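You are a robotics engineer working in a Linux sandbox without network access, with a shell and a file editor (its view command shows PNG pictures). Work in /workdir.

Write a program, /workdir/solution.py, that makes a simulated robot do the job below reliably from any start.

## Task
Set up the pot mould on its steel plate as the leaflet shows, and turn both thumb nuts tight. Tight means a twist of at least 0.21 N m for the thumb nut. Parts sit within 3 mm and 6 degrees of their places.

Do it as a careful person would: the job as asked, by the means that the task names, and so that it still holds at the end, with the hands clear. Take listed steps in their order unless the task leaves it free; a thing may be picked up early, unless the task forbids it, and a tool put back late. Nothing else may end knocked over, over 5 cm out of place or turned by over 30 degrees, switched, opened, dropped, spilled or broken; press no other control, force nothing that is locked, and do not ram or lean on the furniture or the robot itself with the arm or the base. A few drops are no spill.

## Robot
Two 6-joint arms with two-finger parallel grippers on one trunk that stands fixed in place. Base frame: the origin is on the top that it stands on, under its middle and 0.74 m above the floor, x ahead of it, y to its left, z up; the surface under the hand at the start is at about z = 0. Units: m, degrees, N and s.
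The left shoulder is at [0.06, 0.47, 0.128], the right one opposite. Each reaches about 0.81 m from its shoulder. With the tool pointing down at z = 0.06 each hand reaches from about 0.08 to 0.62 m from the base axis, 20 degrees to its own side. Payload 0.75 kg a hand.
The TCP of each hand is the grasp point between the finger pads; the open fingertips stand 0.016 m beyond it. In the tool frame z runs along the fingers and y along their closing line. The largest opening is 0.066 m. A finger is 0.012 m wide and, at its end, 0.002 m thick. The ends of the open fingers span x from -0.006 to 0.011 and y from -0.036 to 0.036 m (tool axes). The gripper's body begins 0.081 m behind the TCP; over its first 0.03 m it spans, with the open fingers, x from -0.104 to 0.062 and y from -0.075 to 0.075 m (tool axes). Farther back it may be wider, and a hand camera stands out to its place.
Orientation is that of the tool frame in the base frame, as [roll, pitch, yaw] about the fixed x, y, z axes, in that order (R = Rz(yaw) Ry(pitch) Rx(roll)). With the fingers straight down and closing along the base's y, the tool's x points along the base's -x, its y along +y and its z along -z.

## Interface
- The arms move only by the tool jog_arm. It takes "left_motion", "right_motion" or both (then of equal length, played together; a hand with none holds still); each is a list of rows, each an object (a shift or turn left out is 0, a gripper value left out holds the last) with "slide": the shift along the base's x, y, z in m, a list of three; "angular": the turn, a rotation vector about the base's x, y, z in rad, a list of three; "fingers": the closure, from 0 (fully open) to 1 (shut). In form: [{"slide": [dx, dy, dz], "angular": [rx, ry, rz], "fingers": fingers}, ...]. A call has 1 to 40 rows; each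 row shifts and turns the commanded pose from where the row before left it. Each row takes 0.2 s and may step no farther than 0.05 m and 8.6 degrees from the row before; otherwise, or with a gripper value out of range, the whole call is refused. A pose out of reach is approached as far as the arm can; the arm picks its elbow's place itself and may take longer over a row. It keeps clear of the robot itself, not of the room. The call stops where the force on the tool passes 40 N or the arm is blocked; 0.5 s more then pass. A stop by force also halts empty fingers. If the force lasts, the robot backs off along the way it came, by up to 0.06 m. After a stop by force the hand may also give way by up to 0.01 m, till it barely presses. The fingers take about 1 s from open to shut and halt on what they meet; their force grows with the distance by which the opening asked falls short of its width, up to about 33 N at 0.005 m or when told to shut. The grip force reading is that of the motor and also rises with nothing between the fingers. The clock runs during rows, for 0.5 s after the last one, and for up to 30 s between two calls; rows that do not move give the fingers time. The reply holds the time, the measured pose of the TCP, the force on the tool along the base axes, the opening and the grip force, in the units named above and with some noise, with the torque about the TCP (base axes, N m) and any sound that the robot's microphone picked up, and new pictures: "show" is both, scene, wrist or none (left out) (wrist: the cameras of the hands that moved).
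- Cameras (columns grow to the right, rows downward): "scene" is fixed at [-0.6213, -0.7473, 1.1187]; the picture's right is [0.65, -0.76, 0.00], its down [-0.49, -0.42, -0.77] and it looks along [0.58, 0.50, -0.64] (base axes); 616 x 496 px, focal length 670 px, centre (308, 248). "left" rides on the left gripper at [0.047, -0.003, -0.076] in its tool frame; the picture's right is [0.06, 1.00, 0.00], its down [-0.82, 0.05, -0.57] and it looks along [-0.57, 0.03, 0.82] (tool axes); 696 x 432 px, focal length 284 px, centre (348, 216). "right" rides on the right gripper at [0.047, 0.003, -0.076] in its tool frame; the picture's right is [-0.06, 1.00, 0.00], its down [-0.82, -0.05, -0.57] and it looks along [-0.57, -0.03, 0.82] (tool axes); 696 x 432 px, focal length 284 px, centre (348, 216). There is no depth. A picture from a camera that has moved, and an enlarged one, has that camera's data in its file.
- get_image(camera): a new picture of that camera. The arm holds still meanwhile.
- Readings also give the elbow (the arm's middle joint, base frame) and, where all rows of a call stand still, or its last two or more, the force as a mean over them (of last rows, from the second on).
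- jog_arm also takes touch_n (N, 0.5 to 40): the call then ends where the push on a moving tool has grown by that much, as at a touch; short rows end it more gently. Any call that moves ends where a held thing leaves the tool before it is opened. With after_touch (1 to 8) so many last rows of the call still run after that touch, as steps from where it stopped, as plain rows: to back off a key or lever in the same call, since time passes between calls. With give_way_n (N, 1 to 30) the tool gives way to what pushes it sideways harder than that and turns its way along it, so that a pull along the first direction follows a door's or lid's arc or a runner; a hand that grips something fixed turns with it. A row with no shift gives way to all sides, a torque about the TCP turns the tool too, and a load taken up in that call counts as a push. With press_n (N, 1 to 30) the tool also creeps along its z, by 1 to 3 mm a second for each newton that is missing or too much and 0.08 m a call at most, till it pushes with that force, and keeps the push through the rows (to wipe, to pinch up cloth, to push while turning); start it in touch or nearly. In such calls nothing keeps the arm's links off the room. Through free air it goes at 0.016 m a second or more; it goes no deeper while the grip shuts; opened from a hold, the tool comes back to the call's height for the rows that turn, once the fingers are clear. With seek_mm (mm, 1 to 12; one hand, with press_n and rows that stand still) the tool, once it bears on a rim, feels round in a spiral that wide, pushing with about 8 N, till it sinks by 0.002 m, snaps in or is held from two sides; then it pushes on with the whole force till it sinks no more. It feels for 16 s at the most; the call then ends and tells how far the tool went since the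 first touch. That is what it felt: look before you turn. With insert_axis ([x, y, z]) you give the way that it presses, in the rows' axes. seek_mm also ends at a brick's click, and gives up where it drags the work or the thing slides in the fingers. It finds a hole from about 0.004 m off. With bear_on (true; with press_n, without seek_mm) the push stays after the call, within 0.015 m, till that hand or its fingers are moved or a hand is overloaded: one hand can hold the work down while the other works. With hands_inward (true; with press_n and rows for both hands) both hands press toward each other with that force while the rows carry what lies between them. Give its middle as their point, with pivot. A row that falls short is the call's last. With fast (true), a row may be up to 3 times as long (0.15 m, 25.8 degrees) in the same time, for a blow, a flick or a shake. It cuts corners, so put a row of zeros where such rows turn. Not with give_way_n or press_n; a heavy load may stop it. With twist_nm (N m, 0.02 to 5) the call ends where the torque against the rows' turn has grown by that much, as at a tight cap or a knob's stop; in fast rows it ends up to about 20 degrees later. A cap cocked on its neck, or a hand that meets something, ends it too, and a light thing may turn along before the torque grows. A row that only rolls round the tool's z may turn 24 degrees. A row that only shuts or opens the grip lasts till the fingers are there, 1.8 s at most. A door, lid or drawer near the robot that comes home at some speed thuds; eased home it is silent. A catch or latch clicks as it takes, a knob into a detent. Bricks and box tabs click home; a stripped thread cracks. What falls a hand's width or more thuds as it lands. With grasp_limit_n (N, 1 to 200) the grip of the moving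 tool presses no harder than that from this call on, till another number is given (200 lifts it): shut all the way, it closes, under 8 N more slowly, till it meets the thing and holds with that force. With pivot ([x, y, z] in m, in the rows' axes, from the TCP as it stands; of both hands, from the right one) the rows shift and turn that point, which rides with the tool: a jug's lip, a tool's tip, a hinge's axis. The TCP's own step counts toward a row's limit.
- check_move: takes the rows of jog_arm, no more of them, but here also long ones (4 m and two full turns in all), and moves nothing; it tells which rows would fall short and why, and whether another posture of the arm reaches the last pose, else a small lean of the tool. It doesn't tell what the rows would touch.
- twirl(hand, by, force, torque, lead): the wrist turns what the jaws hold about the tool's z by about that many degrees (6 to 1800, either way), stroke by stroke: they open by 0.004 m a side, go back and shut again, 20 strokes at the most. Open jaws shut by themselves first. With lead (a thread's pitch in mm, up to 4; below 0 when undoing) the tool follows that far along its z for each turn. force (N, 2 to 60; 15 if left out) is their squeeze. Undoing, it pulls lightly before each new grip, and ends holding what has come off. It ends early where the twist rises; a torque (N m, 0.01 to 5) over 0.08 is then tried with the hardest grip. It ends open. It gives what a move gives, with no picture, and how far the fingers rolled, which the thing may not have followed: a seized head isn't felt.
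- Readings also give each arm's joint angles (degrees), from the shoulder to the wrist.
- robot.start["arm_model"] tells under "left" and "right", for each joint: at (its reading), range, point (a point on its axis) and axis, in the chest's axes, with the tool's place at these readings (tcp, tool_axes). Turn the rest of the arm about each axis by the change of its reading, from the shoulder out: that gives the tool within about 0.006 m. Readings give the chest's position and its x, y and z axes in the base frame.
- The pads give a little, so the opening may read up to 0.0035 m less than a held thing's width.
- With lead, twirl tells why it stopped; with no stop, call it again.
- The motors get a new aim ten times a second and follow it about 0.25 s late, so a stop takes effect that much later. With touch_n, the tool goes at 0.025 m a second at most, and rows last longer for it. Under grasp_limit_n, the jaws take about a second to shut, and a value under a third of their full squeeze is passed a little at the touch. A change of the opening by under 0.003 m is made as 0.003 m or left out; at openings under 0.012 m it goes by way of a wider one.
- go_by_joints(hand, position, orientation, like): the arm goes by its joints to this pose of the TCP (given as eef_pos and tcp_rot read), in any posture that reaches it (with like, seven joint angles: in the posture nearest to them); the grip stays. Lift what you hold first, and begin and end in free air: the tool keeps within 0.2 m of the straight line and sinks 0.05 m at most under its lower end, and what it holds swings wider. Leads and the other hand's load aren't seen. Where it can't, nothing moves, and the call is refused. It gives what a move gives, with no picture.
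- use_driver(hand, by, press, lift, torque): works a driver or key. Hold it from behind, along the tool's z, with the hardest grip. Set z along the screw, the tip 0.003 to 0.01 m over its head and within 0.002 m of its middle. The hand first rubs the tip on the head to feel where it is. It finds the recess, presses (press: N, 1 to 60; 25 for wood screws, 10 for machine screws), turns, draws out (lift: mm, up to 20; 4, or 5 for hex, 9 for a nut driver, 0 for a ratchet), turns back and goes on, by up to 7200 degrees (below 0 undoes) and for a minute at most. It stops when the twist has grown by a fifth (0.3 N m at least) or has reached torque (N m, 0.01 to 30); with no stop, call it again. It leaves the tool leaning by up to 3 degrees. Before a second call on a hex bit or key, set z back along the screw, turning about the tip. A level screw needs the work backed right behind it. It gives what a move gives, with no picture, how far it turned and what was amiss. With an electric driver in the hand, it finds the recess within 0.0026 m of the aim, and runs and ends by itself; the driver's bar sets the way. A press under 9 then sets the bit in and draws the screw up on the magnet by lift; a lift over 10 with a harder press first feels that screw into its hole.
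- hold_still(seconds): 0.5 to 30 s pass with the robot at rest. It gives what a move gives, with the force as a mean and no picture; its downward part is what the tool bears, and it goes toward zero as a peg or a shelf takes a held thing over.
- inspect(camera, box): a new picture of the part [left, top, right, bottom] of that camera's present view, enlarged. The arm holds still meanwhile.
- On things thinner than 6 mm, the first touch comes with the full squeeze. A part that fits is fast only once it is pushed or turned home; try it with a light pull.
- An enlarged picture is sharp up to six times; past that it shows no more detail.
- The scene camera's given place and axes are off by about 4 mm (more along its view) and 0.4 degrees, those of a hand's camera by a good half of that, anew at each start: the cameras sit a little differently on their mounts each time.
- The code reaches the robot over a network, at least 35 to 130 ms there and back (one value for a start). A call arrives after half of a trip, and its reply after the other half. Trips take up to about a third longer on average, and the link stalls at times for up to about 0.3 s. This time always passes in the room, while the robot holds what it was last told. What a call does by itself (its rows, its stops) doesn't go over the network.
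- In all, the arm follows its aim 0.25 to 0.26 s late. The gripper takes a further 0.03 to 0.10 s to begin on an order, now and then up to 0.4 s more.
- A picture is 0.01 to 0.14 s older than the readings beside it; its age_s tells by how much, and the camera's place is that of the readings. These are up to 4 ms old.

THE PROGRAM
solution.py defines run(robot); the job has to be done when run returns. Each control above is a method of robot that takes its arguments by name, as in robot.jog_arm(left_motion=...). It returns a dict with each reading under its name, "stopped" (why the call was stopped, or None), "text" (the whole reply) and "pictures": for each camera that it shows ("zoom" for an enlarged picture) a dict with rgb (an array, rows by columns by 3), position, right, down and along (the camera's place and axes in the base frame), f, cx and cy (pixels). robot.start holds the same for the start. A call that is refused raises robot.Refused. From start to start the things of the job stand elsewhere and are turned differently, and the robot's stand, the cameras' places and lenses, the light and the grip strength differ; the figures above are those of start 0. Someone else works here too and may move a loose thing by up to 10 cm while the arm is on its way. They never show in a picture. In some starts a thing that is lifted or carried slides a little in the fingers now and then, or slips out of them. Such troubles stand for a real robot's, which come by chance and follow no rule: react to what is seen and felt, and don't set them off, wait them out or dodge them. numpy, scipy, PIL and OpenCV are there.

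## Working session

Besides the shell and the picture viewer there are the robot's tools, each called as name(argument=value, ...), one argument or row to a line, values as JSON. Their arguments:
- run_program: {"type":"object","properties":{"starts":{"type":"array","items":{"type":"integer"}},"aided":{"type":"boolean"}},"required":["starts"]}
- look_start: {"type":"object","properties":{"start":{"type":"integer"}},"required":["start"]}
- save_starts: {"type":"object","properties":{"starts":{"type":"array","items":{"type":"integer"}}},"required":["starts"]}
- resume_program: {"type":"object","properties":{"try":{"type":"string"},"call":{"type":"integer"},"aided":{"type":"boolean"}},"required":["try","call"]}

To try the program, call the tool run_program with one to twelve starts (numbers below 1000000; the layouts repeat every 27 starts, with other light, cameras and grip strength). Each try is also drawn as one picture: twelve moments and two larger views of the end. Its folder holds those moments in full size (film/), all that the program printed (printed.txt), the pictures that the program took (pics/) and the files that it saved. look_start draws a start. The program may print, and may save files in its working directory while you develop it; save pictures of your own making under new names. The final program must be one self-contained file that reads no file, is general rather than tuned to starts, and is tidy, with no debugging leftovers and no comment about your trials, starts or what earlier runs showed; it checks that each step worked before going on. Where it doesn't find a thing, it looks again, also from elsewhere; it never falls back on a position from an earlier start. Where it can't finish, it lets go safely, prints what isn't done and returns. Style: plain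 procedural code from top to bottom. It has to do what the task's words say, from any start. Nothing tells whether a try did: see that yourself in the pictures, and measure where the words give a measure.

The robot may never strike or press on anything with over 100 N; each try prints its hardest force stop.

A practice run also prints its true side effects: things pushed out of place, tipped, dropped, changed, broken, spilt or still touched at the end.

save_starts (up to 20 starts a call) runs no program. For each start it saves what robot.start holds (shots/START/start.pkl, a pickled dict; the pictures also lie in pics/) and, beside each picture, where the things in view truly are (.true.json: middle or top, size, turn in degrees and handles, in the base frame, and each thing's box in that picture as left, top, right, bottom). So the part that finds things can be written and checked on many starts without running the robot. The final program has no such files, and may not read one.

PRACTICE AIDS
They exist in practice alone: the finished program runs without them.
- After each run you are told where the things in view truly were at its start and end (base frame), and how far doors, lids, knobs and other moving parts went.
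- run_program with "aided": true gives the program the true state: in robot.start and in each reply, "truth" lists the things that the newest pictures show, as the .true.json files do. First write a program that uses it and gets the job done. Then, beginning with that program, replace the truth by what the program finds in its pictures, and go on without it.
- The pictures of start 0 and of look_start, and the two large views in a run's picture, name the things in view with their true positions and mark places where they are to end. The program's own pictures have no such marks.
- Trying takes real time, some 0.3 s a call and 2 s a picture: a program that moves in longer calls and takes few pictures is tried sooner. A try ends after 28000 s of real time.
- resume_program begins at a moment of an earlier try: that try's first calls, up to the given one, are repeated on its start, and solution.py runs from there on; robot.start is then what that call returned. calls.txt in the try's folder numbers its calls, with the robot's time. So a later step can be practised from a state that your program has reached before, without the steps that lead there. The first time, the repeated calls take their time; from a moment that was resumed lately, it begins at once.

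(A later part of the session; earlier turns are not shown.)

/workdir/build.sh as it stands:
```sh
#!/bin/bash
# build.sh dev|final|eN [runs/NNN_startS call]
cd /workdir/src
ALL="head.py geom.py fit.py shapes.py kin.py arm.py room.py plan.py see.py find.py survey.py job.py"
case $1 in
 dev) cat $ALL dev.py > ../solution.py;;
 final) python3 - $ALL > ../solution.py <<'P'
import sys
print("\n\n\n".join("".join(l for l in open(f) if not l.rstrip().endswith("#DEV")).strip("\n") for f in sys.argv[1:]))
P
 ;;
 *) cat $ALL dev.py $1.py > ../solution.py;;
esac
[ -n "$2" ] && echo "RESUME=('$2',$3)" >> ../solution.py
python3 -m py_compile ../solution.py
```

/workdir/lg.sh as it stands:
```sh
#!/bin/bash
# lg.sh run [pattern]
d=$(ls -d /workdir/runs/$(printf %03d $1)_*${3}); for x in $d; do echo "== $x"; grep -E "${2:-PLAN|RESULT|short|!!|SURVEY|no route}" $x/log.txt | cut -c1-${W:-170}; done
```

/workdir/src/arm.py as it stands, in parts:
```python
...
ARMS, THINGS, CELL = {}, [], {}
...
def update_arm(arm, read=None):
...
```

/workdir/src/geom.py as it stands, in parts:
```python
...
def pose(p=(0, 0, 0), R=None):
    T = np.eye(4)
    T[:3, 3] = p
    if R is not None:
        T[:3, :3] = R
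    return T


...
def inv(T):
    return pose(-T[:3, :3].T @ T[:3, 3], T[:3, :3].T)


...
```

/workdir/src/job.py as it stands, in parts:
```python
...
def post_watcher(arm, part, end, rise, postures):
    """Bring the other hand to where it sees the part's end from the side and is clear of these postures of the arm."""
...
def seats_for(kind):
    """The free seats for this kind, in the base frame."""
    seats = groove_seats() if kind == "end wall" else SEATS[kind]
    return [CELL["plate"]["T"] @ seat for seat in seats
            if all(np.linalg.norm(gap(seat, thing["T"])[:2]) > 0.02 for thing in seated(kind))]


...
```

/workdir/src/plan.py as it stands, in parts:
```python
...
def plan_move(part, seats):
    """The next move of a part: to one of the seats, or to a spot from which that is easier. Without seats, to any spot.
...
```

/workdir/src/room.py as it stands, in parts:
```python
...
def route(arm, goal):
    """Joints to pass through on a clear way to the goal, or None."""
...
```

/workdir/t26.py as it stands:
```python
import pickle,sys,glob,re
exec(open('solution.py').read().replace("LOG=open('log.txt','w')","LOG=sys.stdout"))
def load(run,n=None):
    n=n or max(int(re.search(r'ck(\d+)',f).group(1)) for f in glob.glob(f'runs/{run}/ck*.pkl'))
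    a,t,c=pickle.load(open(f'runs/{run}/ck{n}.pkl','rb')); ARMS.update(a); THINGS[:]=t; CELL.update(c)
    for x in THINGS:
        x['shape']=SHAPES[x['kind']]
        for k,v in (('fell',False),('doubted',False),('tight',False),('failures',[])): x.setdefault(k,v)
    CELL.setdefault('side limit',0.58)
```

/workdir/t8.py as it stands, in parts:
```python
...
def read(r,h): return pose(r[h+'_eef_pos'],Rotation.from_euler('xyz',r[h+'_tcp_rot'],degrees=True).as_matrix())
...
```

```bash
cd /workdir; cat runs/034_start33/printed.txt | tail -5; W=200 ./lg.sh 34 "PLAN|RESULT|SETBACK|!!|  look|line up|dip|held at|changed|gripped|PLATE|END" | grep -v "nut gripped" | head -60
```

```text
== /workdir/runs/034_start33
[564] PLAN collar right seated tilt 0 cost 0.7 grip [ 0. 69. 16.] [ 0.358 -0.321  0.   ] [ 0.326 -0.03   0.04 ] [-0.  0.  1.]
[573]   look collar  -0.5   1.5   0.0 / -0.1   0.0  -0.1 hand  -0.0  -0.0  -0.1 /  0.3  -0.1   0.0 0.87 569.0
[583]   gripped 0.0316  -1.3   0.0  -0.7 /  0.0   0.0   0.2
k4 k5 [608]   line up   0.8   0.1   0.6 / -0.0   0.5  -0.0 miss 0.96
k6 k7 [611]   dip collar [4.7 4.2 5.6 5. ]   0.7   0.2  27.6 /  0.2   0.3  -0.0
k8 k9 [618]   RESULT collar True True  -0.3  -0.0  -0.0 / -0.0  -0.0  -0.2 
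[618] PLAN bar right seated tilt 0 cost 0.1 grip [ 0.  0. 13.] [ 0.201 -0.061 -0.   ] [ 0.326 -0.03   0.072] [ 0. -0.  1.]
[626]   look bar  -0.8  -0.3   0.1 / -0.1   0.0   0.0 hand  -0.0   0.0  -1.0 /  0.1  -0.0  -0.0 1.0 235.0
[643]   gripped 0.0251  -0.9  -0.4  -1.2 /  0.1  -0.1   0.3
k13 k14 [664]   line up   0.4  -0.4   0.6 /  0.0  -0.2   0.2 miss 1.39
k15 k16 [675]   line up  -0.7  -0.0   2.3 /  0.2   0.2   0.0 miss 1.12
k17 k18 [678]   dip bar [ 0.4  0.3 -0.1 -0.2]  -1.6   0.3  29.9 /  0.2  -0.1   0.1
k19 k20 [680]   dip bar [ 0.5  0.4 -0.1 -0.2]  -1.8   0.4  29.8 /  0.2  -0.1   0.1
k23 k24 [699]   line up   0.4  -0.1   0.1 /  0.1   0.1   0.0 miss 0.72
k25 k26 [701]   dip bar [5.  5.1 5.3 5.3]   0.2  -0.3  24.8 / -0.1   0.1   0.1
k27 k28 [710]   held at  -0.2  -0.7  -0.1 /  0.1  -0.1  -0.0
k29 k30 [718]   RESULT bar True True  -0.4  -0.6  -0.0 /  0.0  -0.0   0.0 
[718] PLAN pin left seated tilt 10 cost 0.2 grip [ 0.  0. 57.] [ 0.353  0.169 -0.   ] [ 0.327 -0.004  0.044] [-0. -0.  1.]
[725]   look pin  -1.4   1.9   0.0 / -0.0  -0.1   1.5 hand   0.0   0.0  -0.6 /  0.0   0.2  -0.0 0.98 94.0
[734]   gripped 0.0167   0.7   0.3  -0.7 /  0.2   0.2   0.1
k36 k37 k38 k39 [750]   line up  -0.1  -0.4  -0.2 /  0.2   0.1  -0.1 miss 0.65
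k40 k41 k42 k43 [754]   dip pin [8.1 8.1 8.  8. ]  -0.0   0.6  34.5 /  0.2  -0.2  -0.0
[767]   PLATE   0.6   0.1  -0.0 /  0.0   0.0   0.2 0.56 0.57
k44 k45 k46 k47 [767]   held at   0.7   0.5  -0.6 /  1.7   0.8  -0.9
k48 k49 k50 k51 [775]   RESULT pin True True   0.3   0.1  -0.0 /  0.0   0.0  -0.0 
[775] PLAN pin left seated tilt 20 cost 0.8 grip [ 0.  0. 57.] [ 0.418  0.204 -0.   ] [ 0.325 -0.056  0.044] [-0. -0.  1.]
[783]   look pin  -2.6   1.3   0.0 /  0.0  -0.1   1.5 hand   0.1  -0.0  -0.7 / -0.1   0.2   0.0 0.92 113.0
[793]   gripped 0.0167  -0.7  -0.8  -1.2 / -0.1   0.1   0.5
k57 k58 k59 k60 [812]   line up   0.6   0.0   0.1 /  0.1  -0.1   0.1 miss 1.01
k61 k62 k63 k64 [815]   dip pin [2.7 2.8 2.6 2.7]   1.4  -0.4  39.8 / -0.2  -0.3   0.2
[819]   PLATE   0.5   0.0  -0.0 / -0.0   0.0   0.1 0.61 0.63
k65 k66 k67 k68 [819]   dip pin [6.8 6.9 6.8 6.9]   1.3  -0.0  35.6 / -0.5   0.0   0.2
k69 k70 k71 k72 [833]   held at   0.7  -0.2  -0.8 /  1.1   0.4  -0.1
k73 k74 k75 k76 [841]   RESULT pin True True  -0.1   0.3  -0.7 /  0.8  -0.2  -2.8 
[841] PLAN nut left seated tilt 0 cost 0.0 grip [ 0.  0. 17.] [ 0.42   0.152 -0.   ] [0.33  0.078 0.094] [0. 0. 1.]
[850]   look nut  -1.5   1.1   0.1 / -0.0  -0.0   0.2 hand   0.0  -0.0  -0.9 /  0.0   0.0  -0.0 0.97 119.0
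[863]   gripped 0.0286   0.2   2.3  -1.2 /  0.4  -0.0  -0.3
k82 k83 k84 k85 [887]   line up   0.1   0.6   0.4 /  0.1  -0.1  -0.4 miss 1.21
k86 k87 k88 k89 [900]   line up  -0.2  -0.4   1.7 /  0.1   0.3   0.0 miss 0.81
k90 k91 k92 k93 [903]   dip nut [4.2 4.1 4.3 4.3]   0.5  -0.3   3.8 /  0.1   0.3  -0.1
k94 k95 k96 k97 [908]   held at   1.2   0.1  -0.4 / -0.1  -0.0  -0.2
k98 k99 k100 k101 [917]   RESULT nut True True   0.8   0.6  -0.0 / -0.0  -0.0  -0.2 
[917] PLAN tighten left 0 320 650
[1237]   !! left 65 ['stopped in row 19 (left hand): the torque grew by the amount asked; the commanded pose is now the measured one']
[1280]   RESULT tighten 107.6   1.3  86.3 / -0.0   0.0 144.8 
[1280] PLAN nut left seated tilt 36 cost 3.2 grip [ 0.  0. 17.] [ 0.265  0.386 -0.   ] [ 0.322 -0.137  0.094] [-0. -0.  1.]
[1288]   look nut   0.0  -0.5   0.0 /  0.0  -0.0  -4.1 hand  -0.0   0.0  -0.7 / -0.0   0.1   0.0 0.99 110.0
[1300]   gripped 0.0289   0.5  -0.5   0.3 / -0.1   0.3  -0.1
k143 k144 k145 k146 [1339]   line up  -0.2  -0.4   2.3 / -0.4  -0.9  -0.2 miss 0.82
k147 k148 k149 k150 [1343]   dip nut [3.5 3.8 3.1 3.4]  -0.9   0.3   4.5 / -0.6  -0.9  -0.2
k151 k152 k153 k154 [1349]   held at  -0.5   0.2  -0.3 / -0.2  -0.2   0.2
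k155 k156 k157 k158 [1357]   RESULT nut True True  -0.5   0.1  -0.0 / -0.0  -0.0   0.6 
[1357] PLAN tighten right 0 70 395
[1688]   !! right 65 ['stopped in row 20 (right hand): the torque grew by the amount asked; the commanded pose is now the measured one']
[1724]   RESULT tighten -108.1   0.1  86.2 /  0.0  -0.0 -106.7 
[1724] END real 850 cpu 100
```

View /workdir/runs/034_start33/film.png

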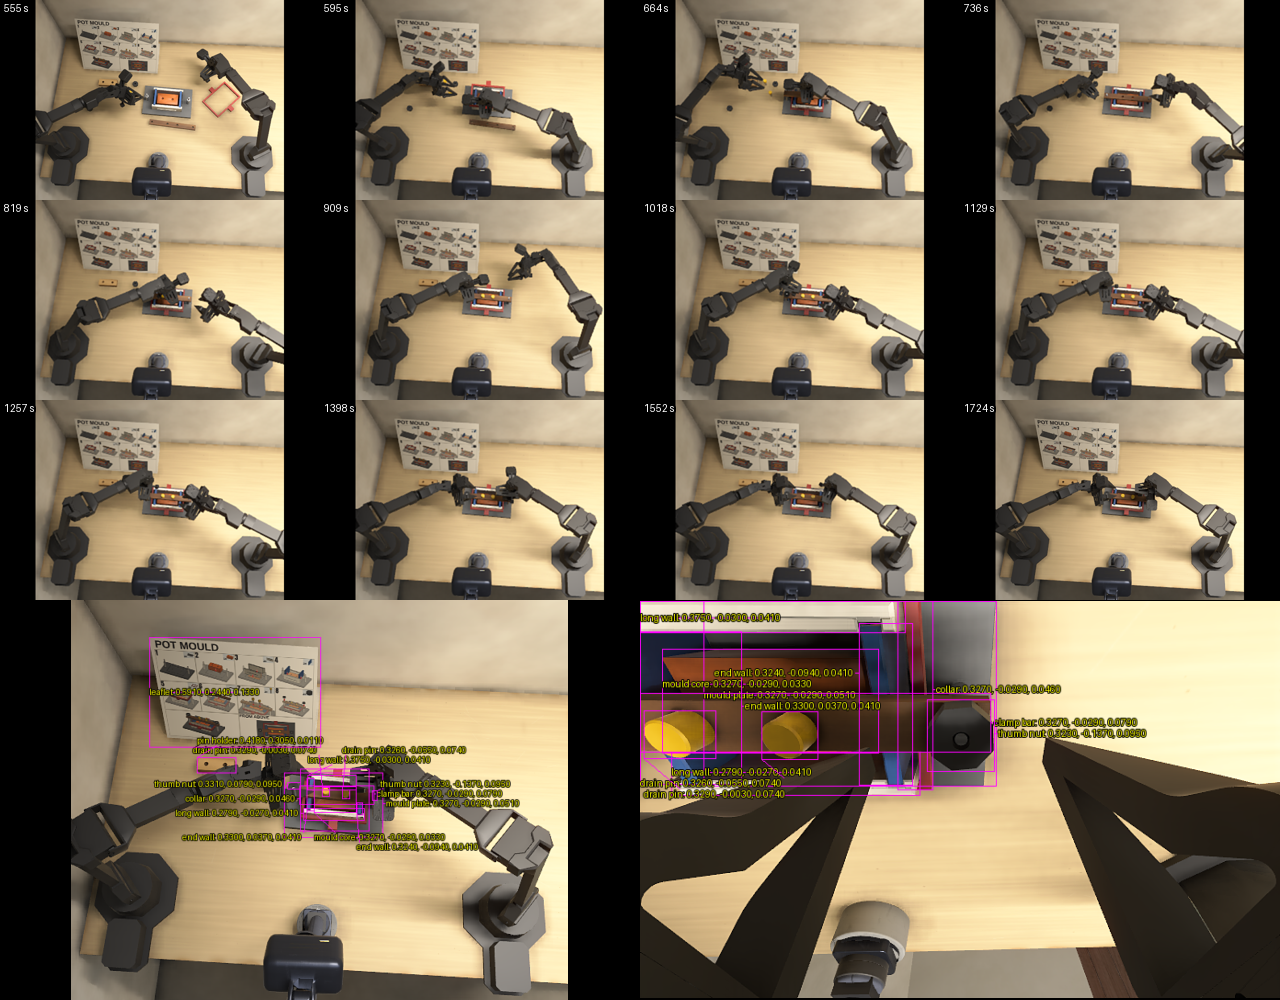

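```bash
cd /workdir; ./build.sh dev; tail -3 solution.py
```

```text
def dump(part,wide,close):
    strip=lambda vs:[{k:v for k,v in w.items() if k in('rgb','camera','f','centre','size','robot')} for w in vs]
    pickle.dump((THINGS,[t is part for t in THINGS].index(True),strip(wide),strip(close),CELL['back limit']),open(f'close{CELL["robot"].n}.pkl','wb'))
```

run_program(
  starts=[54,55,57,58,59,62,66,67],
)

```text
start 54: the program ran to its end; ended at 1688 s after 846 calls; force stops 0; side effects: none; picture: runs/035_start54/film.png
truly, at the start (base frame, m): mould plate middle [0.348, -0.043, 0.051], turned -93.0 degrees; mould core middle [0.191, -0.24, 0.023], turned -156.0 degrees; long wall middle [0.361, 0.443, 0.031], turned -18.0 degrees; end wall middle [0.329, 0.305, 0.031], turned -76.0 degrees; long wall middle [0.287, 0.311, 0.031], turned -90.0 degrees; end wall middle [0.445, 0.169, 0.031], turned -113.0 degrees; collar middle [0.541, -0.324, 0.006], turned -112.0 degrees; clamp bar middle [0.239, 0.263, 0.007], turned 86.0 degrees; drain pin middle [0.231, 0.054, 0.03], turned 130.0 degrees; drain pin middle [0.026, 0.189, 0.03], turned 117.0 degrees; thumb nut middle [0.381, 0.22, 0.009], turned -89.0 degrees; thumb nut middle [0.514, -0.043, 0.009], turned -148.0 degrees; pin holder middle [0.418, 0.305, 0.011], turned -90.0 degrees; leaflet middle [0.597, 0.268, 0.133], turned -91.0 degrees
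truly, at the end (base frame, m): mould plate middle [0.348, -0.043, 0.051], turned -93.0 degrees; mould core middle [0.348, -0.042, 0.033], turned -93.0 degrees; long wall middle [0.396, -0.045, 0.041], turned 87.0 degrees; end wall middle [0.344, -0.109, 0.041], turned 177.0 degrees; long wall middle [0.3, -0.041, 0.041], turned -93.0 degrees; end wall middle [0.351, 0.023, 0.041], turned 177.0 degrees; collar middle [0.348, -0.043, 0.046], turned -93.0 degrees; clamp bar middle [0.349, -0.043, 0.079], turned 87.0 degrees; drain pin middle [0.347, -0.068, 0.074], turned 108.0 degrees; drain pin middle [0.35, -0.016, 0.074], turned -164.0 degrees; thumb nut middle [0.354, 0.065, 0.095], turned -113.0 degrees; thumb nut middle [0.342, -0.151, 0.095], turned -160.0 degrees; pin holder middle [0.418, 0.305, 0.011], turned -90.0 degrees; leaflet middle [0.597, 0.268, 0.133], turned -91.0 degrees
The mould is set up and both nuts are tight.

start 55: the program ran to its end; ended at 1956 s after 969 calls; force stops 0; side effects: none; picture: runs/035_start55/film.png
truly, at the start (base frame, m): mould plate middle [0.39, -0.051, 0.051], turned 94.0 degrees; mould core middle [0.098, -0.195, 0.023], turned 113.0 degrees; long wall middle [0.232, 0.206, 0.031], turned 95.0 degrees; end wall middle [0.338, 0.337, 0.031], turned -120.0 degrees; long wall middle [0.216, 0.017, 0.031], turned -95.0 degrees; end wall middle [0.29, 0.198, 0.031], turned -99.0 degrees; collar middle [0.401, -0.305, 0.006], turned -3.0 degrees; clamp bar middle [0.162, 0.054, 0.007], turned 95.0 degrees; drain pin middle [0.449, 0.182, 0.03], turned 77.0 degrees; drain pin middle [0.177, 0.292, 0.03], turned 164.0 degrees; thumb nut middle [0.316, 0.426, 0.009], turned 34.0 degrees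; thumb nut middle [0.242, -0.193, 0.009], turned 52.0 degrees; pin holder middle [0.418, 0.305, 0.011], turned -90.0 degrees; leaflet middle [0.594, 0.25, 0.133], turned -90.0 degrees
truly, at the end (base frame, m): mould plate middle [0.39, -0.051, 0.051], turned 93.0 degrees; mould core middle [0.39, -0.05, 0.033], turned 94.0 degrees; long wall middle [0.438, -0.048, 0.041], turned 93.0 degrees; end wall middle [0.386, 0.016, 0.041], turned -177.0 degrees; long wall middle [0.342, -0.054, 0.041], turned -87.0 degrees; end wall middle [0.394, -0.117, 0.041], turned -177.0 degrees; collar middle [0.39, -0.051, 0.046], turned -87.0 degrees; clamp bar middle [0.39, -0.05, 0.079], turned 93.0 degrees; drain pin middle [0.389, -0.025, 0.074], turned 66.0 degrees; drain pin middle [0.391, -0.076, 0.074], turned -89.0 degrees; thumb nut middle [0.383, 0.057, 0.095], turned -32.0 degrees; thumb nut middle [0.396, -0.159, 0.095], turned 7.0 degrees; pin holder middle [0.418, 0.305, 0.011], turned -90.0 degrees; leaflet middle [0.594, 0.25, 0.133], turned -90.0 degrees
The mould is set up and both nuts are tight.

start 57: the program ran to its end; ended at 1700 s after 834 calls; force stops 0; side effects: none; picture: runs/035_start57/film.png
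truly, at the start (base frame, m): mould plate middle [0.275, 0.006, 0.051], turned -86.0 degrees; mould core middle [0.074, -0.18, 0.023], turned 0.0 degrees; long wall middle [0.408, 0.211, 0.031], turned 85.0 degrees; end wall middle [0.167, 0.278, 0.031], turned -111.0 degrees; long wall middle [0.108, 0.214, 0.031], turned -99.0 degrees; end wall middle [0.306, 0.223, 0.031], turned -102.0 degrees; collar middle [0.321, -0.247, 0.006], turned -179.0 degrees; clamp bar middle [0.131, -0.006, 0.007], turned -79.0 degrees; drain pin middle [0.226, 0.279, 0.03], turned -133.0 degrees; drain pin middle [0.189, 0.193, 0.03], turned 173.0 degrees; thumb nut middle [0.441, -0.027, 0.009], turned 12.0 degrees; thumb nut middle [0.356, 0.262, 0.009], turned 75.0 degrees; leaflet middle [0.547, 0.297, 0.133], turned -89.0 degrees; pin holder middle [0.368, 0.355, 0.011], turned -90.0 degrees
truly, at the end (base frame, m): mould plate middle [0.275, 0.006, 0.051], turned -86.0 degrees; mould core middle [0.275, 0.006, 0.033], turned -86.0 degrees; long wall middle [0.323, 0.009, 0.041], turned 94.0 degrees; end wall middle [0.28, -0.059, 0.041], turned -176.0 degrees; long wall middle [0.227, 0.003, 0.041], turned -86.0 degrees; end wall middle [0.271, 0.072, 0.041], turned -176.0 degrees; collar middle [0.275, 0.006, 0.046], turned 94.0 degrees; clamp bar middle [0.275, 0.007, 0.079], turned -86.0 degrees; drain pin middle [0.277, -0.019, 0.074], turned -83.0 degrees; drain pin middle [0.273, 0.032, 0.074], turned 174.0 degrees; thumb nut middle [0.282, -0.102, 0.095], turned -15.0 degrees; thumb nut middle [0.268, 0.114, 0.095], turned 26.0 degrees; pin holder middle [0.368, 0.355, 0.011], turned -90.0 degrees; leaflet middle [0.547, 0.297, 0.133], turned -89.0 degrees
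The mould is set up and both nuts are tight.

start 58: the program ran to its end; ended at 1779 s after 879 calls; force stops 0; side effects: none; picture: runs/035_start58/film.png
truly, at the start (base frame, m): mould plate middle [0.288, 0.0, 0.051], turned -90.0 degrees; mould core middle [0.102, -0.18, 0.023], turned -29.0 degrees; long wall middle [0.104, 0.218, 0.031], turned -8.0 degrees; end wall middle [0.202, 0.352, 0.031], turned -89.0 degrees; long wall middle [0.317, 0.332, 0.031], turned 90.0 degrees; end wall middle [0.282, 0.229, 0.031], turned -90.0 degrees; collar middle [0.332, -0.293, 0.006], turned -20.0 degrees; clamp bar middle [0.127, 0.044, 0.007], turned 90.0 degrees; drain pin middle [0.521, 0.051, 0.03], turned -83.0 degrees; drain pin middle [0.366, 0.254, 0.03], turned 51.0 degrees; thumb nut middle [0.443, 0.052, 0.009], turned 76.0 degrees; thumb nut middle [0.395, 0.181, 0.009], turned -176.0 degrees; pin holder middle [0.368, 0.355, 0.011], turned -90.0 degrees; leaflet middle [0.547, 0.303, 0.133], turned -89.0 degrees
truly, at the end (base frame, m): mould plate middle [0.288, 0.0, 0.051], turned -90.0 degrees; mould core middle [0.288, 0.0, 0.033], turned -90.0 degrees; long wall middle [0.24, 0.001, 0.041], turned -90.0 degrees; end wall middle [0.288, -0.066, 0.041], turned 179.0 degrees; long wall middle [0.336, 0.0, 0.041], turned 90.0 degrees; end wall middle [0.289, 0.066, 0.041], turned -1.0 degrees; collar middle [0.288, 0.0, 0.046], turned 90.0 degrees; clamp bar middle [0.289, 0.001, 0.079], turned 90.0 degrees; drain pin middle [0.288, -0.026, 0.074], turned -91.0 degrees; drain pin middle [0.289, 0.026, 0.074], turned 31.0 degrees; thumb nut middle [0.288, -0.108, 0.095], turned 71.0 degrees; thumb nut middle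 [0.288, 0.108, 0.095], turned 144.0 degrees; pin holder middle [0.368, 0.355, 0.011], turned -90.0 degrees; leaflet middle [0.547, 0.303, 0.133], turned -89.0 degrees
The mould is set up and both nuts are tight.

start 59: the program ran to its end; ended at 2021 s after 1027 calls; force stops 0; side effects: none; picture: runs/035_start59/film.png
truly, at the start (base frame, m): mould plate middle [0.366, -0.086, 0.051], turned -79.0 degrees; mould core middle [0.175, -0.252, 0.023], turned 80.0 degrees; long wall middle [0.069, 0.177, 0.031], turned -100.0 degrees; end wall middle [0.235, 0.285, 0.031], turned -107.0 degrees; long wall middle [0.162, 0.214, 0.031], turned -78.0 degrees; end wall middle [0.348, 0.136, 0.031], turned -69.0 degrees; collar middle [0.459, -0.399, 0.006], turned 106.0 degrees; clamp bar middle [0.158, -0.041, 0.007], turned -112.0 degrees; drain pin middle [0.403, 0.422, 0.03], turned -44.0 degrees; drain pin middle [0.386, 0.364, 0.03], turned 97.0 degrees; thumb nut middle [0.437, 0.158, 0.009], turned -103.0 degrees; thumb nut middle [0.227, 0.142, 0.009], turned -102.0 degrees; pin holder middle [0.418, 0.305, 0.011], turned -90.0 degrees; leaflet middle [0.594, 0.25, 0.133], turned -90.0 degrees
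truly, at the end (base frame, m): mould plate middle [0.366, -0.085, 0.051], turned -79.0 degrees; mould core middle [0.365, -0.085, 0.033], turned 101.0 degrees; long wall middle [0.319, -0.093, 0.041], turned -79.0 degrees; end wall middle [0.353, -0.02, 0.041], turned -169.0 degrees; long wall middle [0.413, -0.075, 0.041], turned 101.0 degrees; end wall middle [0.379, -0.149, 0.041], turned -169.0 degrees; collar middle [0.366, -0.084, 0.046], turned 101.0 degrees; clamp bar middle [0.366, -0.084, 0.079], turned -79.0 degrees; drain pin middle [0.361, -0.059, 0.074], turned -80.0 degrees; drain pin middle [0.371, -0.11, 0.074], turned 80.0 degrees; thumb nut middle [0.345, 0.021, 0.095], turned -145.0 degrees; thumb nut middle [0.386, -0.191, 0.095], turned -160.0 degrees; pin holder middle [0.418, 0.305, 0.011], turned -90.0 degrees; leaflet middle [0.594, 0.25, 0.133], turned -90.0 degrees
The mould is set up and both nuts are tight.

start 62: the program ran to its end; ended at 889 s after 627 calls; force stops 0; side effects: none; picture: runs/035_start62/film.png
truly, at the start (base frame, m): mould plate middle [0.331, -0.088, 0.051], turned -83.0 degrees; mould core middle [0.154, -0.255, 0.023], turned -47.0 degrees; long wall middle [0.149, 0.228, 0.031], turned 53.0 degrees; end wall middle [0.367, 0.167, 0.031], turned -73.0 degrees; long wall middle [0.269, 0.226, 0.031], turned 84.0 degrees; end wall middle [0.325, 0.131, 0.031], turned -90.0 degrees; collar middle [0.419, -0.357, 0.006], turned -3.0 degrees; clamp bar middle [0.146, -0.02, 0.007], turned -101.0 degrees; drain pin middle [0.357, 0.413, 0.03], turned -37.0 degrees; drain pin middle [0.467, 0.174, 0.03], turned 168.0 degrees; thumb nut middle [0.43, 0.113, 0.009], turned 158.0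 degrees; thumb nut middle [0.491, -0.114, 0.009], turned 98.0 degrees; pin holder middle [0.418, 0.305, 0.011], turned -90.0 degrees; leaflet middle [0.594, 0.25, 0.133], turned -90.0 degrees
truly, at the end (base frame, m): mould plate middle [0.331, -0.088, 0.051], turned -83.0 degrees; mould core middle [0.331, -0.088, 0.033], turned -84.0 degrees; long wall middle [0.283, -0.093, 0.041], turned -83.0 degrees; end wall middle [0.323, -0.022, 0.041], turned -173.0 degrees; long wall middle [0.378, -0.082, 0.041], turned 97.0 degrees; end wall middle [0.388, -0.374, 0.012], turned 152.0 degrees; collar middle [0.42, -0.359, 0.006], turned -2.0 degrees; clamp bar middle [0.146, -0.02, 0.007], turned -101.0 degrees; drain pin middle [0.357, 0.413, 0.03], turned -37.0 degrees; drain pin middle [0.467, 0.174, 0.03], turned 168.0 degrees; thumb nut middle [0.43, 0.113, 0.009], turned 158.0 degrees; thumb nut middle [0.491, -0.114, 0.009], turned 98.0 degrees; pin holder middle [0.418, 0.305, 0.011], turned -90.0 degrees; leaflet middle [0.594, 0.25, 0.133], turned -90.0 degrees
Stopped: the right arm finds no clear way
The right arm stays where it is: the right arm finds no clear way
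Not done: seat the collar, seat the end wall, seat the bar, seat the pin, seat the pin, seat the nut, seat the nut, tighten the nut, tighten the nut

start 66: the program ran to its end; ended at 2202 s after 1119 calls; force stops 0; side effects: none; picture: runs/035_start66/film.png
truly, at the start (base frame, m): mould plate middle [0.396, -0.082, 0.051], turned 1.0 degrees; mould core middle [0.029, -0.233, 0.023], turned -18.0 degrees; long wall middle [0.06, 0.348, 0.031], turned -172.0 degrees; end wall middle [0.236, 0.323, 0.031], turned -97.0 degrees; long wall middle [0.196, 0.229, 0.031], turned 90.0 degrees; end wall middle [0.33, 0.061, 0.031], turned -102.0 degrees; collar middle [0.424, -0.324, 0.006], turned 18.0 degrees; clamp bar middle [0.105, -0.018, 0.007], turned -87.0 degrees; drain pin middle [-0.045, 0.238, 0.03], turned 15.0 degrees; drain pin middle [0.252, 0.062, 0.03], turned -134.0 degrees; thumb nut middle [0.143, 0.146, 0.009], turned -85.0 degrees; thumb nut middle [0.189, -0.192, 0.009], turned -118.0 degrees; leaflet middle [0.476, 0.308, 0.133], turned -91.0 degrees; pin holder middle [0.318, 0.305, 0.011], turned -90.0 degrees
truly, at the end (base frame, m): mould plate middle [0.396, -0.083, 0.051], turned 2.0 degrees; mould core middle [0.395, -0.082, 0.033], turned 2.0 degrees; long wall middle [0.394, -0.035, 0.041], turned -178.0 degrees; end wall middle [0.461, -0.08, 0.041], turned 92.0 degrees; long wall middle [0.397, -0.13, 0.041], turned 2.0 degrees; end wall middle [0.329, -0.084, 0.041], turned -88.0 degrees; collar middle [0.395, -0.082, 0.046], turned 2.0 degrees; clamp bar middle [0.395, -0.083, 0.079], turned -178.0 degrees; drain pin middle [0.421, -0.082, 0.074], turned 178.0 degrees; drain pin middle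 [0.369, -0.084, 0.074], turned -151.0 degrees; thumb nut middle [0.504, -0.08, 0.095], turned -156.0 degrees; thumb nut middle [0.288, -0.086, 0.095], turned -153.0 degrees; leaflet middle [0.476, 0.308, 0.133], turned -91.0 degrees; pin holder middle [0.318, 0.305, 0.011], turned -90.0 degrees
The mould is set up and both nuts are tight.

start 67: the program ran to its end; ended at 1678 s after 867 calls; force stops 0; side effects: none; picture: runs/035_start67/film.png
truly, at the start (base frame, m): mould plate middle [0.329, -0.051, 0.051], turned -92.0 degrees; mould core middle [0.012, -0.244, 0.023], turned -85.0 degrees; long wall middle [0.123, 0.24, 0.031], turned -45.0 degrees; end wall middle [0.303, 0.297, 0.031], turned -106.0 degrees; long wall middle [0.208, 0.227, 0.031], turned -91.0 degrees; end wall middle [0.269, 0.151, 0.031], turned -85.0 degrees; collar middle [0.321, -0.33, 0.006], turned 111.0 degrees; clamp bar middle [0.177, -0.053, 0.007], turned -99.0 degrees; drain pin middle [0.274, 0.391, 0.03], turned -106.0 degrees; drain pin middle [0.414, 0.181, 0.03], turned -48.0 degrees; thumb nut middle [0.38, 0.122, 0.009], turned 98.0 degrees; thumb nut middle [0.489, -0.068, 0.009], turned -110.0 degrees; pin holder middle [0.368, 0.305, 0.011], turned -90.0 degrees; leaflet middle [0.546, 0.307, 0.133], turned -90.0 degrees
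truly, at the end (base frame, m): mould plate middle [0.329, -0.051, 0.051], turned -92.0 degrees; mould core middle [0.329, -0.051, 0.033], turned -92.0 degrees; long wall middle [0.377, -0.052, 0.041], turned 88.0 degrees; end wall middle [0.327, -0.117, 0.041], turned 179.0 degrees; long wall middle [0.28, -0.049, 0.041], turned -92.0 degrees; end wall middle [0.33, 0.015, 0.041], turned -2.0 degrees; collar middle [0.328, -0.051, 0.046], turned 88.0 degrees; clamp bar middle [0.329, -0.051, 0.079], turned -92.0 degrees; drain pin middle [0.328, -0.077, 0.074], turned -136.0 degrees; drain pin middle [0.33, -0.025, 0.074], turned -71.0 degrees; thumb nut middle [0.332, 0.057, 0.095], turned 53.0 degrees; thumb nut middle [0.326, -0.159, 0.095], turned -113.0 degrees; pin holder middle [0.368, 0.305, 0.011], turned -90.0 degrees; leaflet middle [0.546, 0.307, 0.133], turned -90.0 degrees
The mould is set up and both nuts are tight.
```

```bash
cd /workdir; cp solution.py sol_035.py; W=190 ./lg.sh 35 "SETBACK|DROP|MOVED|CLOSE|changed|!!|no route|END" | grep -v "torque grew" | awk '{c[$0]++; if(c[$0]==1)print}' | head -70
```

```text
== /workdir/runs/035_start54
[182]   !! left 7 ['stopped in row 7 (left hand): the held thing left the tool; the commanded pose is now the measured one']
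[183] DROP long wall [0.359 0.445 0.06 ]
[183] SETBACK the long wall has slipped out of the fingers
[239] CLOSE long wall 356.3 443.4   0.0 /  0.0  -0.0 -14.0 [0. 0. 1.] 
[1688] END real 1272 cpu 165
== /workdir/runs/035_start55
[1956] END real 1419 cpu 182
== /workdir/runs/035_start57
[1700] END real 1277 cpu 172
== /workdir/runs/035_start58
[1778] END real 1325 cpu 170
== /workdir/runs/035_start59
[136]   !! right 7 ['stopped in row 6 (right hand): the held thing left the tool; the commanded pose is now the measured one']
[137] DROP core [ 0.17  -0.252  0.056]
[137] SETBACK the core has slipped out of the fingers
[203] CLOSE core 169.0 -252.1   0.0 / -0.0  -0.0  77.5 [ 0. -0.  1.] 
k82 k83 [547]   changed  -4.1  -0.7   7.9 / -0.4   2.2   0.0 False
[547] SETBACK the end wall has slid too far in the fingers
[2021] END real 1469 cpu 211
== /workdir/runs/035_start62
[420]   !! right 52 ['right hand out of reach, approached as far as the arm can: row 30 (row 30: the arm is stretched; short by 0.009 m and 1.0 degrees)']
[425]   !! right 31 ['right hand out of reach, approached as far as the arm can: row 16 (row 16: joint 5 at its end (1 is at the shoulder); short by 0.028 m and 6.0 degrees)']
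[427]   !! right 16 ['right hand out of reach, approached as far as the arm can: row 1 (row 1: joint 5 at its end (1 is at the shoulder); short by 0.011 m and 3.0 degrees)']
[434]   !! right 16 ['right hand out of reach, approached as far as the arm can: row 1 (row 1: joint 5 at its end (1 is at the shoulder); short by 0.011 m and 3.0 degrees)']
[436]   !! right 16 ['right hand out of reach, approached as far as the arm can: row 1 (row 1: joint 5 at its end (1 is at the shoulder); short by 0.011 m and 4.0 degrees)']
[438]   !! right 16 ['right hand out of reach, approached as far as the arm can: row 1 (row 1: joint 5 at its end (1 is at the shoulder); short by 0.01 m and 4.0 degrees)']
[439] SETBACK the right arm finds no clear way
[449]   !! right 24 ['right hand out of reach, approached as far as the arm can: row 2 (row 2: joint 1, 5 at its end (1 is at the shoulder); short by 0.015 m and 4.0 degrees)']
[451]   !! right 24 ['right hand out of reach, approached as far as the arm can: row 1 (row 1: joint 1, 5 at its end (1 is at the shoulder); short by 0.012 m and 3.0 degrees)']
[453]   !! right 24 ['right hand out of reach, approached as far as the arm can: row 1 (row 1: joint 1, 5 at its end (1 is at the shoulder); short by 0.014 m and 3.0 degrees)']
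[461]   !! right 24 ['right hand out of reach, approached as far as the arm can: row 1 (row 1: joint 1, 5 at its end (1 is at the shoulder); short by 0.015 m and 3.0 degrees)']
[463]   !! right 24 ['right hand out of reach, approached as far as the arm can: row 1 (row 1: joint 1, 5 at its end (1 is at the shoulder); short by 0.015 m and 3.0 degrees)']
[465]   !! right 24 ['right hand out of reach, approached as far as the arm can: row 1 (row 1: joint 1, 5 at its end (1 is at the shoulder); short by 0.015 m and 3.0 degrees)']
[466] SETBACK the right arm finds no clear way
[476]   !! right 24 ['right hand out of reach, approached as far as the arm can: row 1 (row 1: joint 1, 5 at its end (1 is at the shoulder); short by 0.015 m and 3.0 degrees)']
[478]   !! right 24 ['right hand out of reach, approached as far as the arm can: row 1 (row 1: joint 1, 5 at its end (1 is at the shoulder); short by 0.015 m and 3.0 degrees)']
[480]   !! right 24 ['right hand out of reach, approached as far as the arm can: row 1 (row 1: joint 1, 5 at its end (1 is at the shoulder); short by 0.015 m and 3.0 degrees)']
[487]   !! right 23 ['right hand out of reach, approached as far as the arm can: row 1 (row 1: joint 1, 5 at its end (1 is at the shoulder); short by 0.029 m and 6.0 degrees)']
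[489]   !! right 24 ['right hand out of reach, approached as far as the arm can: row 1 (row 1: joint 1, 5 at its end (1 is at the shoulder); short by 0.015 m and 3.0 degrees)']
[491]   !! right 24 ['right hand out of reach, approached as far as the arm can: row 1 (row 1: joint 1, 5 at its end (1 is at the shoulder); short by 0.015 m and 3.0 degrees)']
[492] SETBACK the right arm finds no clear way
[502]   !! right 24 ['right hand out of reach, approached as far as the arm can: row 1 (row 1: joint 1, 5 at its end (1 is at the shoulder); short by 0.014 m and 3.0 degrees)']
[504]   !! right 24 ['right hand out of reach, approached as far as the arm can: row 1 (row 1: joint 1, 5 at its end (1 is at the shoulder); short by 0.015 m and 3.0 degrees)']
[506]   !! right 24 ['right hand out of reach, approached as far as the arm can: row 1 (row 1: joint 1, 5 at its end (1 is at the shoulder); short by 0.015 m and 3.0 degrees)']
[514]   !! right 24 ['right hand out of reach, approached as far as the arm can: row 1 (row 1: joint 1, 5 at its end (1 is at the shoulder); short by 0.016 m and 3.0 degrees)']
[516]   !! right 24 ['right hand out of reach, approached as far as the arm can: row 1 (row 1: joint 1, 5 at its end (1 is at the shoulder); short by 0.015 m and 3.0 degrees)']
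[517]   !! right 24 ['right hand out of reach, approached as far as the arm can: row 1 (row 1: joint 1, 5 at its end (1 is at the shoulder); short by 0.014 m and 3.0 degrees)']
[519] SETBACK the right arm finds no clear way
[527]   !! right 24 ['right hand out of reach, approached as far as the arm can: row 1 (row 1: joint 1, 5 at its end (1 is at the shoulder); short by 0.014 m and 3.0 degrees)']
[529]   !! right 24 ['right hand out of reach, approached as far as the arm can: row 1 (row 1: joint 1, 5 at its end (1 is at the shoulder); short by 0.015 m and 3.0 degrees)']
[531]   !! right 24 ['right hand out of reach, approached as far as the arm can: row 1 (row 1: joint 1, 5 at its end (1 is at the shoulder); short by 0.014 m and 3.0 degrees)']
[540]   !! right 24 ['right hand out of reach, approached as far as the arm can: row 1 (row 1: joint 1, 5 at its end (1 is at the shoulder); short by 0.015 m and 3.0 degrees)']
[542]   !! right 24 ['right hand out of reach, approached as far as the arm can: row 1 (row 1: joint 1, 5 at its end (1 is at the shoulder); short by 0.015 m and 3.0 degrees)']
[543]   !! right 24 ['right hand out of reach, approached as far as the arm can: row 1 (row 1: joint 1, 5 at its end (1 is at the shoulder); short by 0.015 m and 3.0 degrees)']
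[545] SETBACK the right arm finds no clear way
[554]   !! right 23 ['right hand out of reach, approached as far as the arm can: row 1 (row 1: joint 1, 5 at its end (1 is at the shoulder); short by 0.028 m and 6.0 degrees)']
[556]   !! right 24 ['right hand out of reach, approached as far as the arm can: row 1 (row 1: joint 1, 5 at its end (1 is at the shoulder); short by 0.015 m and 3.0 degrees)']
[558]   !! right 24 ['right hand out of reach, approached as far as the arm can: row 1 (row 1: joint 1, 5 at its end (1 is at the shoulder); short by 0.015 m and 3.0 degrees)']
[566]   !! right 24 ['right hand out of reach, approached as far as the arm can: row 1 (row 1: joint 1, 5 at its end (1 is at the shoulder); short by 0.015 m and 3.0 degrees)']
[568]   !! right 24 ['right hand out of reach, approached as far as the arm can: row 1 (row 1: joint 1, 5 at its end (1 is at the shoulder); short by 0.015 m and 3.0 degrees)']
[570]   !! right 23 ['right hand out of reach, approached as far as the arm can: row 1 (row 1: joint 1, 5 at its end (1 is at the shoulder); short by 0.028 m and 6.0 degrees)']
[571] SETBACK the right arm finds no clear way
[580]   !! right 23 ['right hand out of reach, approached as far as the arm can: row 1 (row 1: joint 1, 5 at its end (1 is at the shoulder); short by 0.028 m and 6.0 degrees)']
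[582]   !! right 23 ['right hand out of reach, approached as far as the arm can: row 1 (row 1: joint 1, 5 at its end (1 is at the shoulder); short by 0.029 m and 6.0 degrees)']
[584]   !! right 23 ['right hand out of reach, approached as far as the arm can: row 1 (row 1: joint 1, 5 at its end (1 is at the shoulder); short by 0.028 m and 6.0 degrees)']
[593]   !! right 24 ['right hand out of reach, approached as far as the arm can: row 1 (row 1: joint 1, 5 at its end (1 is at the shoulder); short by 0.015 m and 3.0 degrees)']
[595]   !! right 23 ['right hand out of reach, approached as far as the arm can: row 1 (row 1: joint 1, 5 at its end (1 is at the shoulder); short by 0.028 m and 6.0 degrees)']
[596]   !! right 24 ['right hand out of reach, approached as far as the arm can: row 1 (row 1: joint 1, 5 at its end (1 is at the shoulder); short by 0.014 m and 3.0 degrees)']
[598] SETBACK the right arm finds no clear way
```

View /workdir/runs/035_start62/film.png

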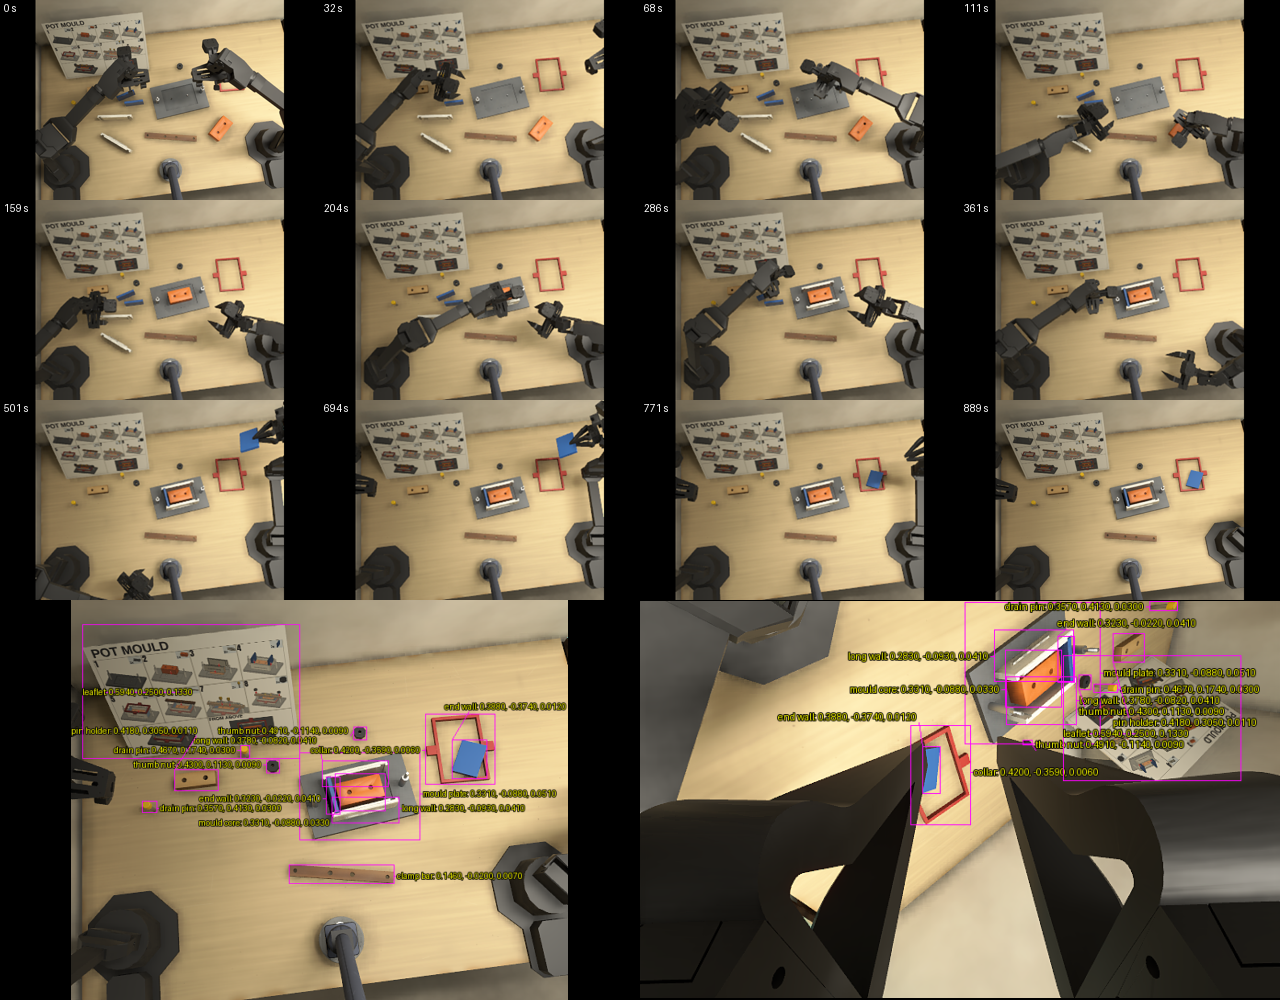

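```bash
cd /workdir; awk -F'[][]' '$2>=355 && $2<=440' runs/035_start62/log.txt | cut -c1-200 | grep -v "guess\|settle" | head -30; ls runs/035_start62 | head -30 | tr '\n' ' '; head -5 runs/035_start62/calls.txt; grep -n "^2[5-9][0-9]" runs/035_start62/calls.txt | cut -c1-150 | head -40
```

```text
[358]   at grip True   0.4   0.2  -0.6 /  0.1  -0.0   0.4
[359]   gripped 0.009   0.5   0.4  -0.9 /  0.0   0.1   0.4
[363]   lifted 0.009   1.4  -0.6  -7.5 /  0.6   0.3   0.4
[368]   work end wall   0.4   0.0   0.1 / -0.0   0.2   0.1 hand   0.1   2.0  -0.0 /  0.1  -0.1  -0.2 [0.88 0.85] [] [517.] []
[373]   work end wall  -0.0  -0.0   0.2 /  0.0  -0.0   0.0 hand  -0.1  -0.2  -0.5 /  0.1  -0.1  -0.0 [0.91 0.91] [] [543.] []
k72 k73 [373]   line up   0.7   1.2  -0.3 / -0.0  -0.1   0.0 miss 0.56
[375]    lower -1.1 lag 0.3   1.3  -0.8   2.2 / -0.2   0.0   0.0 [-0.6, -6.5, 10.1]
[376]    lower -5.6 lag 0.8   1.4  -2.1   6.5 / -0.6   0.0   0.0 [0.9, -10.9, 19.3]
[377]   work end wall   0.8   0.0   0.0 / -0.0   1.0  -0.0 hand   0.1   0.1   0.1 /  0.1   0.1   0.1 [0.91 0.91] [] [542.] []
k74 k75 [377]   held at   2.1   1.5   0.8 / -0.1   0.3   0.2
[384]   work end wall   0.3   0.4   0.0 /  0.0  -0.0   0.0 hand   0.7   0.4  -1.1 / -0.1  -0.0  -0.0 [0.94 0.92] [] [538.] []
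k76 k77 [384]   RESULT end wall True True   1.9   1.9   0.0 /  0.0   0.0   0.2 
[384] CK 231
[384] PLAN end wall right seated tilt 0 cost 0.1 grip [ 0.  0. 54.] [ 0.092 -0.002  0.   ] [ 0.343 -0.152  0.01 ] [ 0. -0.  1.]
[394]   look end wall  -1.2  -1.0   0.1 / -0.0  -0.0   0.2 hand   0.0   0.1  -1.5 /  0.1   0.0  -0.0 0.86 257.0
[406]   at grip True  -0.5  -0.4   0.3 /  0.1  -0.0  -0.2
[407]   gripped 0.009  -0.7  -1.1  -1.6 /  0.1  -0.0  -0.0
[412]   lifted 0.009  -0.9  -0.3  -6.7 / -0.5   0.0   0.2
[420]   !! right 52 ['right hand out of reach, approached as far as the arm can: row 30 (row 30: the arm is stretched; short by 0.009 m and 1.0 degrees)']
[425]   !! right 31 ['right hand out of reach, approached as far as the arm can: row 16 (row 16: joint 5 at its end (1 is at the shoulder); short by 0.028 m and 6.0 degrees)']
[427]   !! right 16 ['right hand out of reach, approached as far as the arm can: row 1 (row 1: joint 5 at its end (1 is at the shoulder); short by 0.011 m and 3.0 degrees)']
[434]   !! right 16 ['right hand out of reach, approached as far as the arm can: row 1 (row 1: joint 5 at its end (1 is at the shoulder); short by 0.011 m and 3.0 degrees)']
[436]   !! right 16 ['right hand out of reach, approached as far as the arm can: row 1 (row 1: joint 5 at its end (1 is at the shoulder); short by 0.011 m and 4.0 degrees)']
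[438]   !! right 16 ['right hand out of reach, approached as far as the arm can: row 1 (row 1: joint 5 at its end (1 is at the shoulder); short by 0.01 m and 4.0 degrees)']
[439] SETBACK the right arm finds no clear way
[439] CK 256
calls.txt ck126.pkl ck162.pkl ck202.pkl ck231.pkl ck256.pkl ck273.pkl ck29.pkl ck290.pkl ck307.pkl ck324.pkl ck341.pkl ck358.pkl ck375.pkl ck392.pkl ck409.pkl ck426.pkl ck43.pkl ck443.pkl ck77.pkl ck81.pkl film film.png k001_sight.png k002_sight.png k003_sight.png k004_sight.png k005_sight.png k006_sight.png k007_sight.png 1 3.0 s jog_arm
2 5.2 s jog_arm
3 8.7 s jog_arm
4 11.1 s jog_arm
5 11.2 s get_image
250:250 433.4 s jog_arm
251:251 434.2 s jog_arm
252:252 435.4 s jog_arm
253:253 436.3 s jog_arm
254:254 437.5 s jog_arm
255:255 438.3 s jog_arm
256:256 439.4 s jog_arm
257:257 441.6 s jog_arm
258:258 441.7 s get_image
259:259 441.7 s inspect
260:260 448.3 s jog_arm
261:261 449.3 s jog_arm
262:262 450.5 s jog_arm
263:263 451.3 s jog_arm
264:264 452.4 s jog_arm
265:265 453.2 s jog_arm
266:266 454.4 s jog_arm
267:267 460.0 s jog_arm
268:268 460.8 s jog_arm
269:269 461.9 s jog_arm
270:270 462.7 s jog_arm
271:271 463.9 s jog_arm
272:272 464.7 s jog_arm
273:273 465.8 s jog_arm
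274:274 468.0 s jog_arm
275:275 468.1 s get_image
276:276 468.1 s inspect
277:277 474.8 s jog_arm
278:278 475.6 s jog_arm
279:279 476.7 s jog_arm
280:280 477.6 s jog_arm
281:281 478.7 s jog_arm
282:282 479.5 s jog_arm
283:283 480.7 s jog_arm
284:284 486.3 s jog_arm
285:285 487.1 s jog_arm
286:286 488.3 s jog_arm
287:287 489.1 s jog_arm
288:288 490.2 s jog_arm
289:289 491.1 s jog_arm
```

```bash
cd /workdir; cat > t28.py <<'E'
exec(open('t26.py').read())
load('035_start62',231)
part=[t for t in THINGS if t['kind']=='end wall' and t['parent'] is None][0]
plan=plan_move(part,seats_for('end wall'))
print(np.degrees(plan['up'][-1]).round(),np.degrees(plan['down'][-1]).round())
arm=ARMS['right']; print(np.degrees(arm['errors'][:6]).round(1),np.degrees(arm['bias']).round(1))
load('035_start62',256)
arm=ARMS['right']; print([np.degrees(arm[k]).round(1) for k in('read','aim','command','bias')])
E
python3 t28.py; python3 - <<'E'
import pickle
st=pickle.load(open('/workdir/shots/0/start.pkl','rb'))
for j in st['arm_model']['right']['joints'] if 'joints' in st['arm_model']['right'] else st['arm_model']['right']: print(j)
print(st['right_joint angles'])
E
ls runs/035_start62/film
```

```text
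[86. 24. 77.  0. 79. -4.] [48. 14. 85.  0. 81. 42.]
[-1.1  0.1 -0.3  2.8 -0.7 -2.9] [-0.4  1.  -0.5 -0.6 -0.1  0.9]
[array([-7.9, -1.8, 73.7, 54.7, 99.4, 38.8]), array([-8. , -1.8, 73.6, 54.7, 99.5, 38.9]), array([-8. , -1.8, 73.6, 54.7, 99.5, 38.9]), array([ 0.2, -0.6, -0.8, -0.8,  0.1,  0.5])]
at
range
point
axis
slides
tcp
tool_axes
[52.3, 20.3, 0.0, 57.8, 0.0, 102.8, 52.2]
00_0s.png
01_32s.png
02_68s.png
03_111s.png
04_159s.png
05_204s.png
06_286s.png
07_361s.png
08_501s.png
09_694s.png
10_771s.png
11_889s.png
```

```bash
cd /workdir; cat > t28.py <<'E'
exec(open('t26.py').read())
st=pickle.load(open('/workdir/shots/0/start.pkl','rb')); print(st['arm_model']['right']['range'],st['arm_model']['right']['at'],st['arm_model']['right']['axis'])
load('035_start62',231)
part=[t for t in THINGS if t['kind']=='end wall' and t['parent'] is None][0]
plan=plan_move(part,seats_for('end wall'))
arm=ARMS['right']; arm['read']=plan['up'][-1]-arm['errors'][:6]; arm['opening']=0.009; arm['trim']=pose(); update_arm(arm)
part['T']=inv(plan['T']); part['parent']=arm['hand']; arm['held']=part
import glob,json
fs=sorted(glob.glob('runs/035_start62/pics/*left.json'))
print(np.degrees(ARMS['left']['q']).round())
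post=None
def travel(a,q,o=None):
    a['read']=q-a['errors'][:6]; a['trim']=pose(); update_arm(a); return True
post_watcher(arm,part,plan['end'],0.062,[plan[way][k] for way in ("up", "down") for k in (0, -1)])
print(np.degrees(ARMS['left']['q']).round())
r=route(arm,plan['down'][-1]); print([np.degrees(q).round() for q in r] if r else None)
E
python3 t28.py
```

```text
[[-175.0, 175.0], [-104.0, 70.0], [0.0, 0.0], [2.0, 178.0], [-175.0, 175.0], [-105.0, 126.0], [-175.0, 175.0]] [52.31, 20.29, 0.0, 57.76, -0.03, 102.76, 52.21] [[0.0, 0.0, 1.0], [-0.7914, 0.6114, 0.0], [0.0, 0.0, 0.0], [-0.7914, 0.6114, 0.0], [0.5981, 0.7742, 0.2071], [-0.7913, 0.6115, -0.0006], [-0.0081, -0.0114, -0.9999]]
[-86.  25.  77.  -0.  78.   4.]
[-59.  10.  92. -20.  33. -13.]
[array([ 65., -23.,  97.,  32.,  97.,  46.]), array([48., 14., 85.,  0., 81., 42.])]
```

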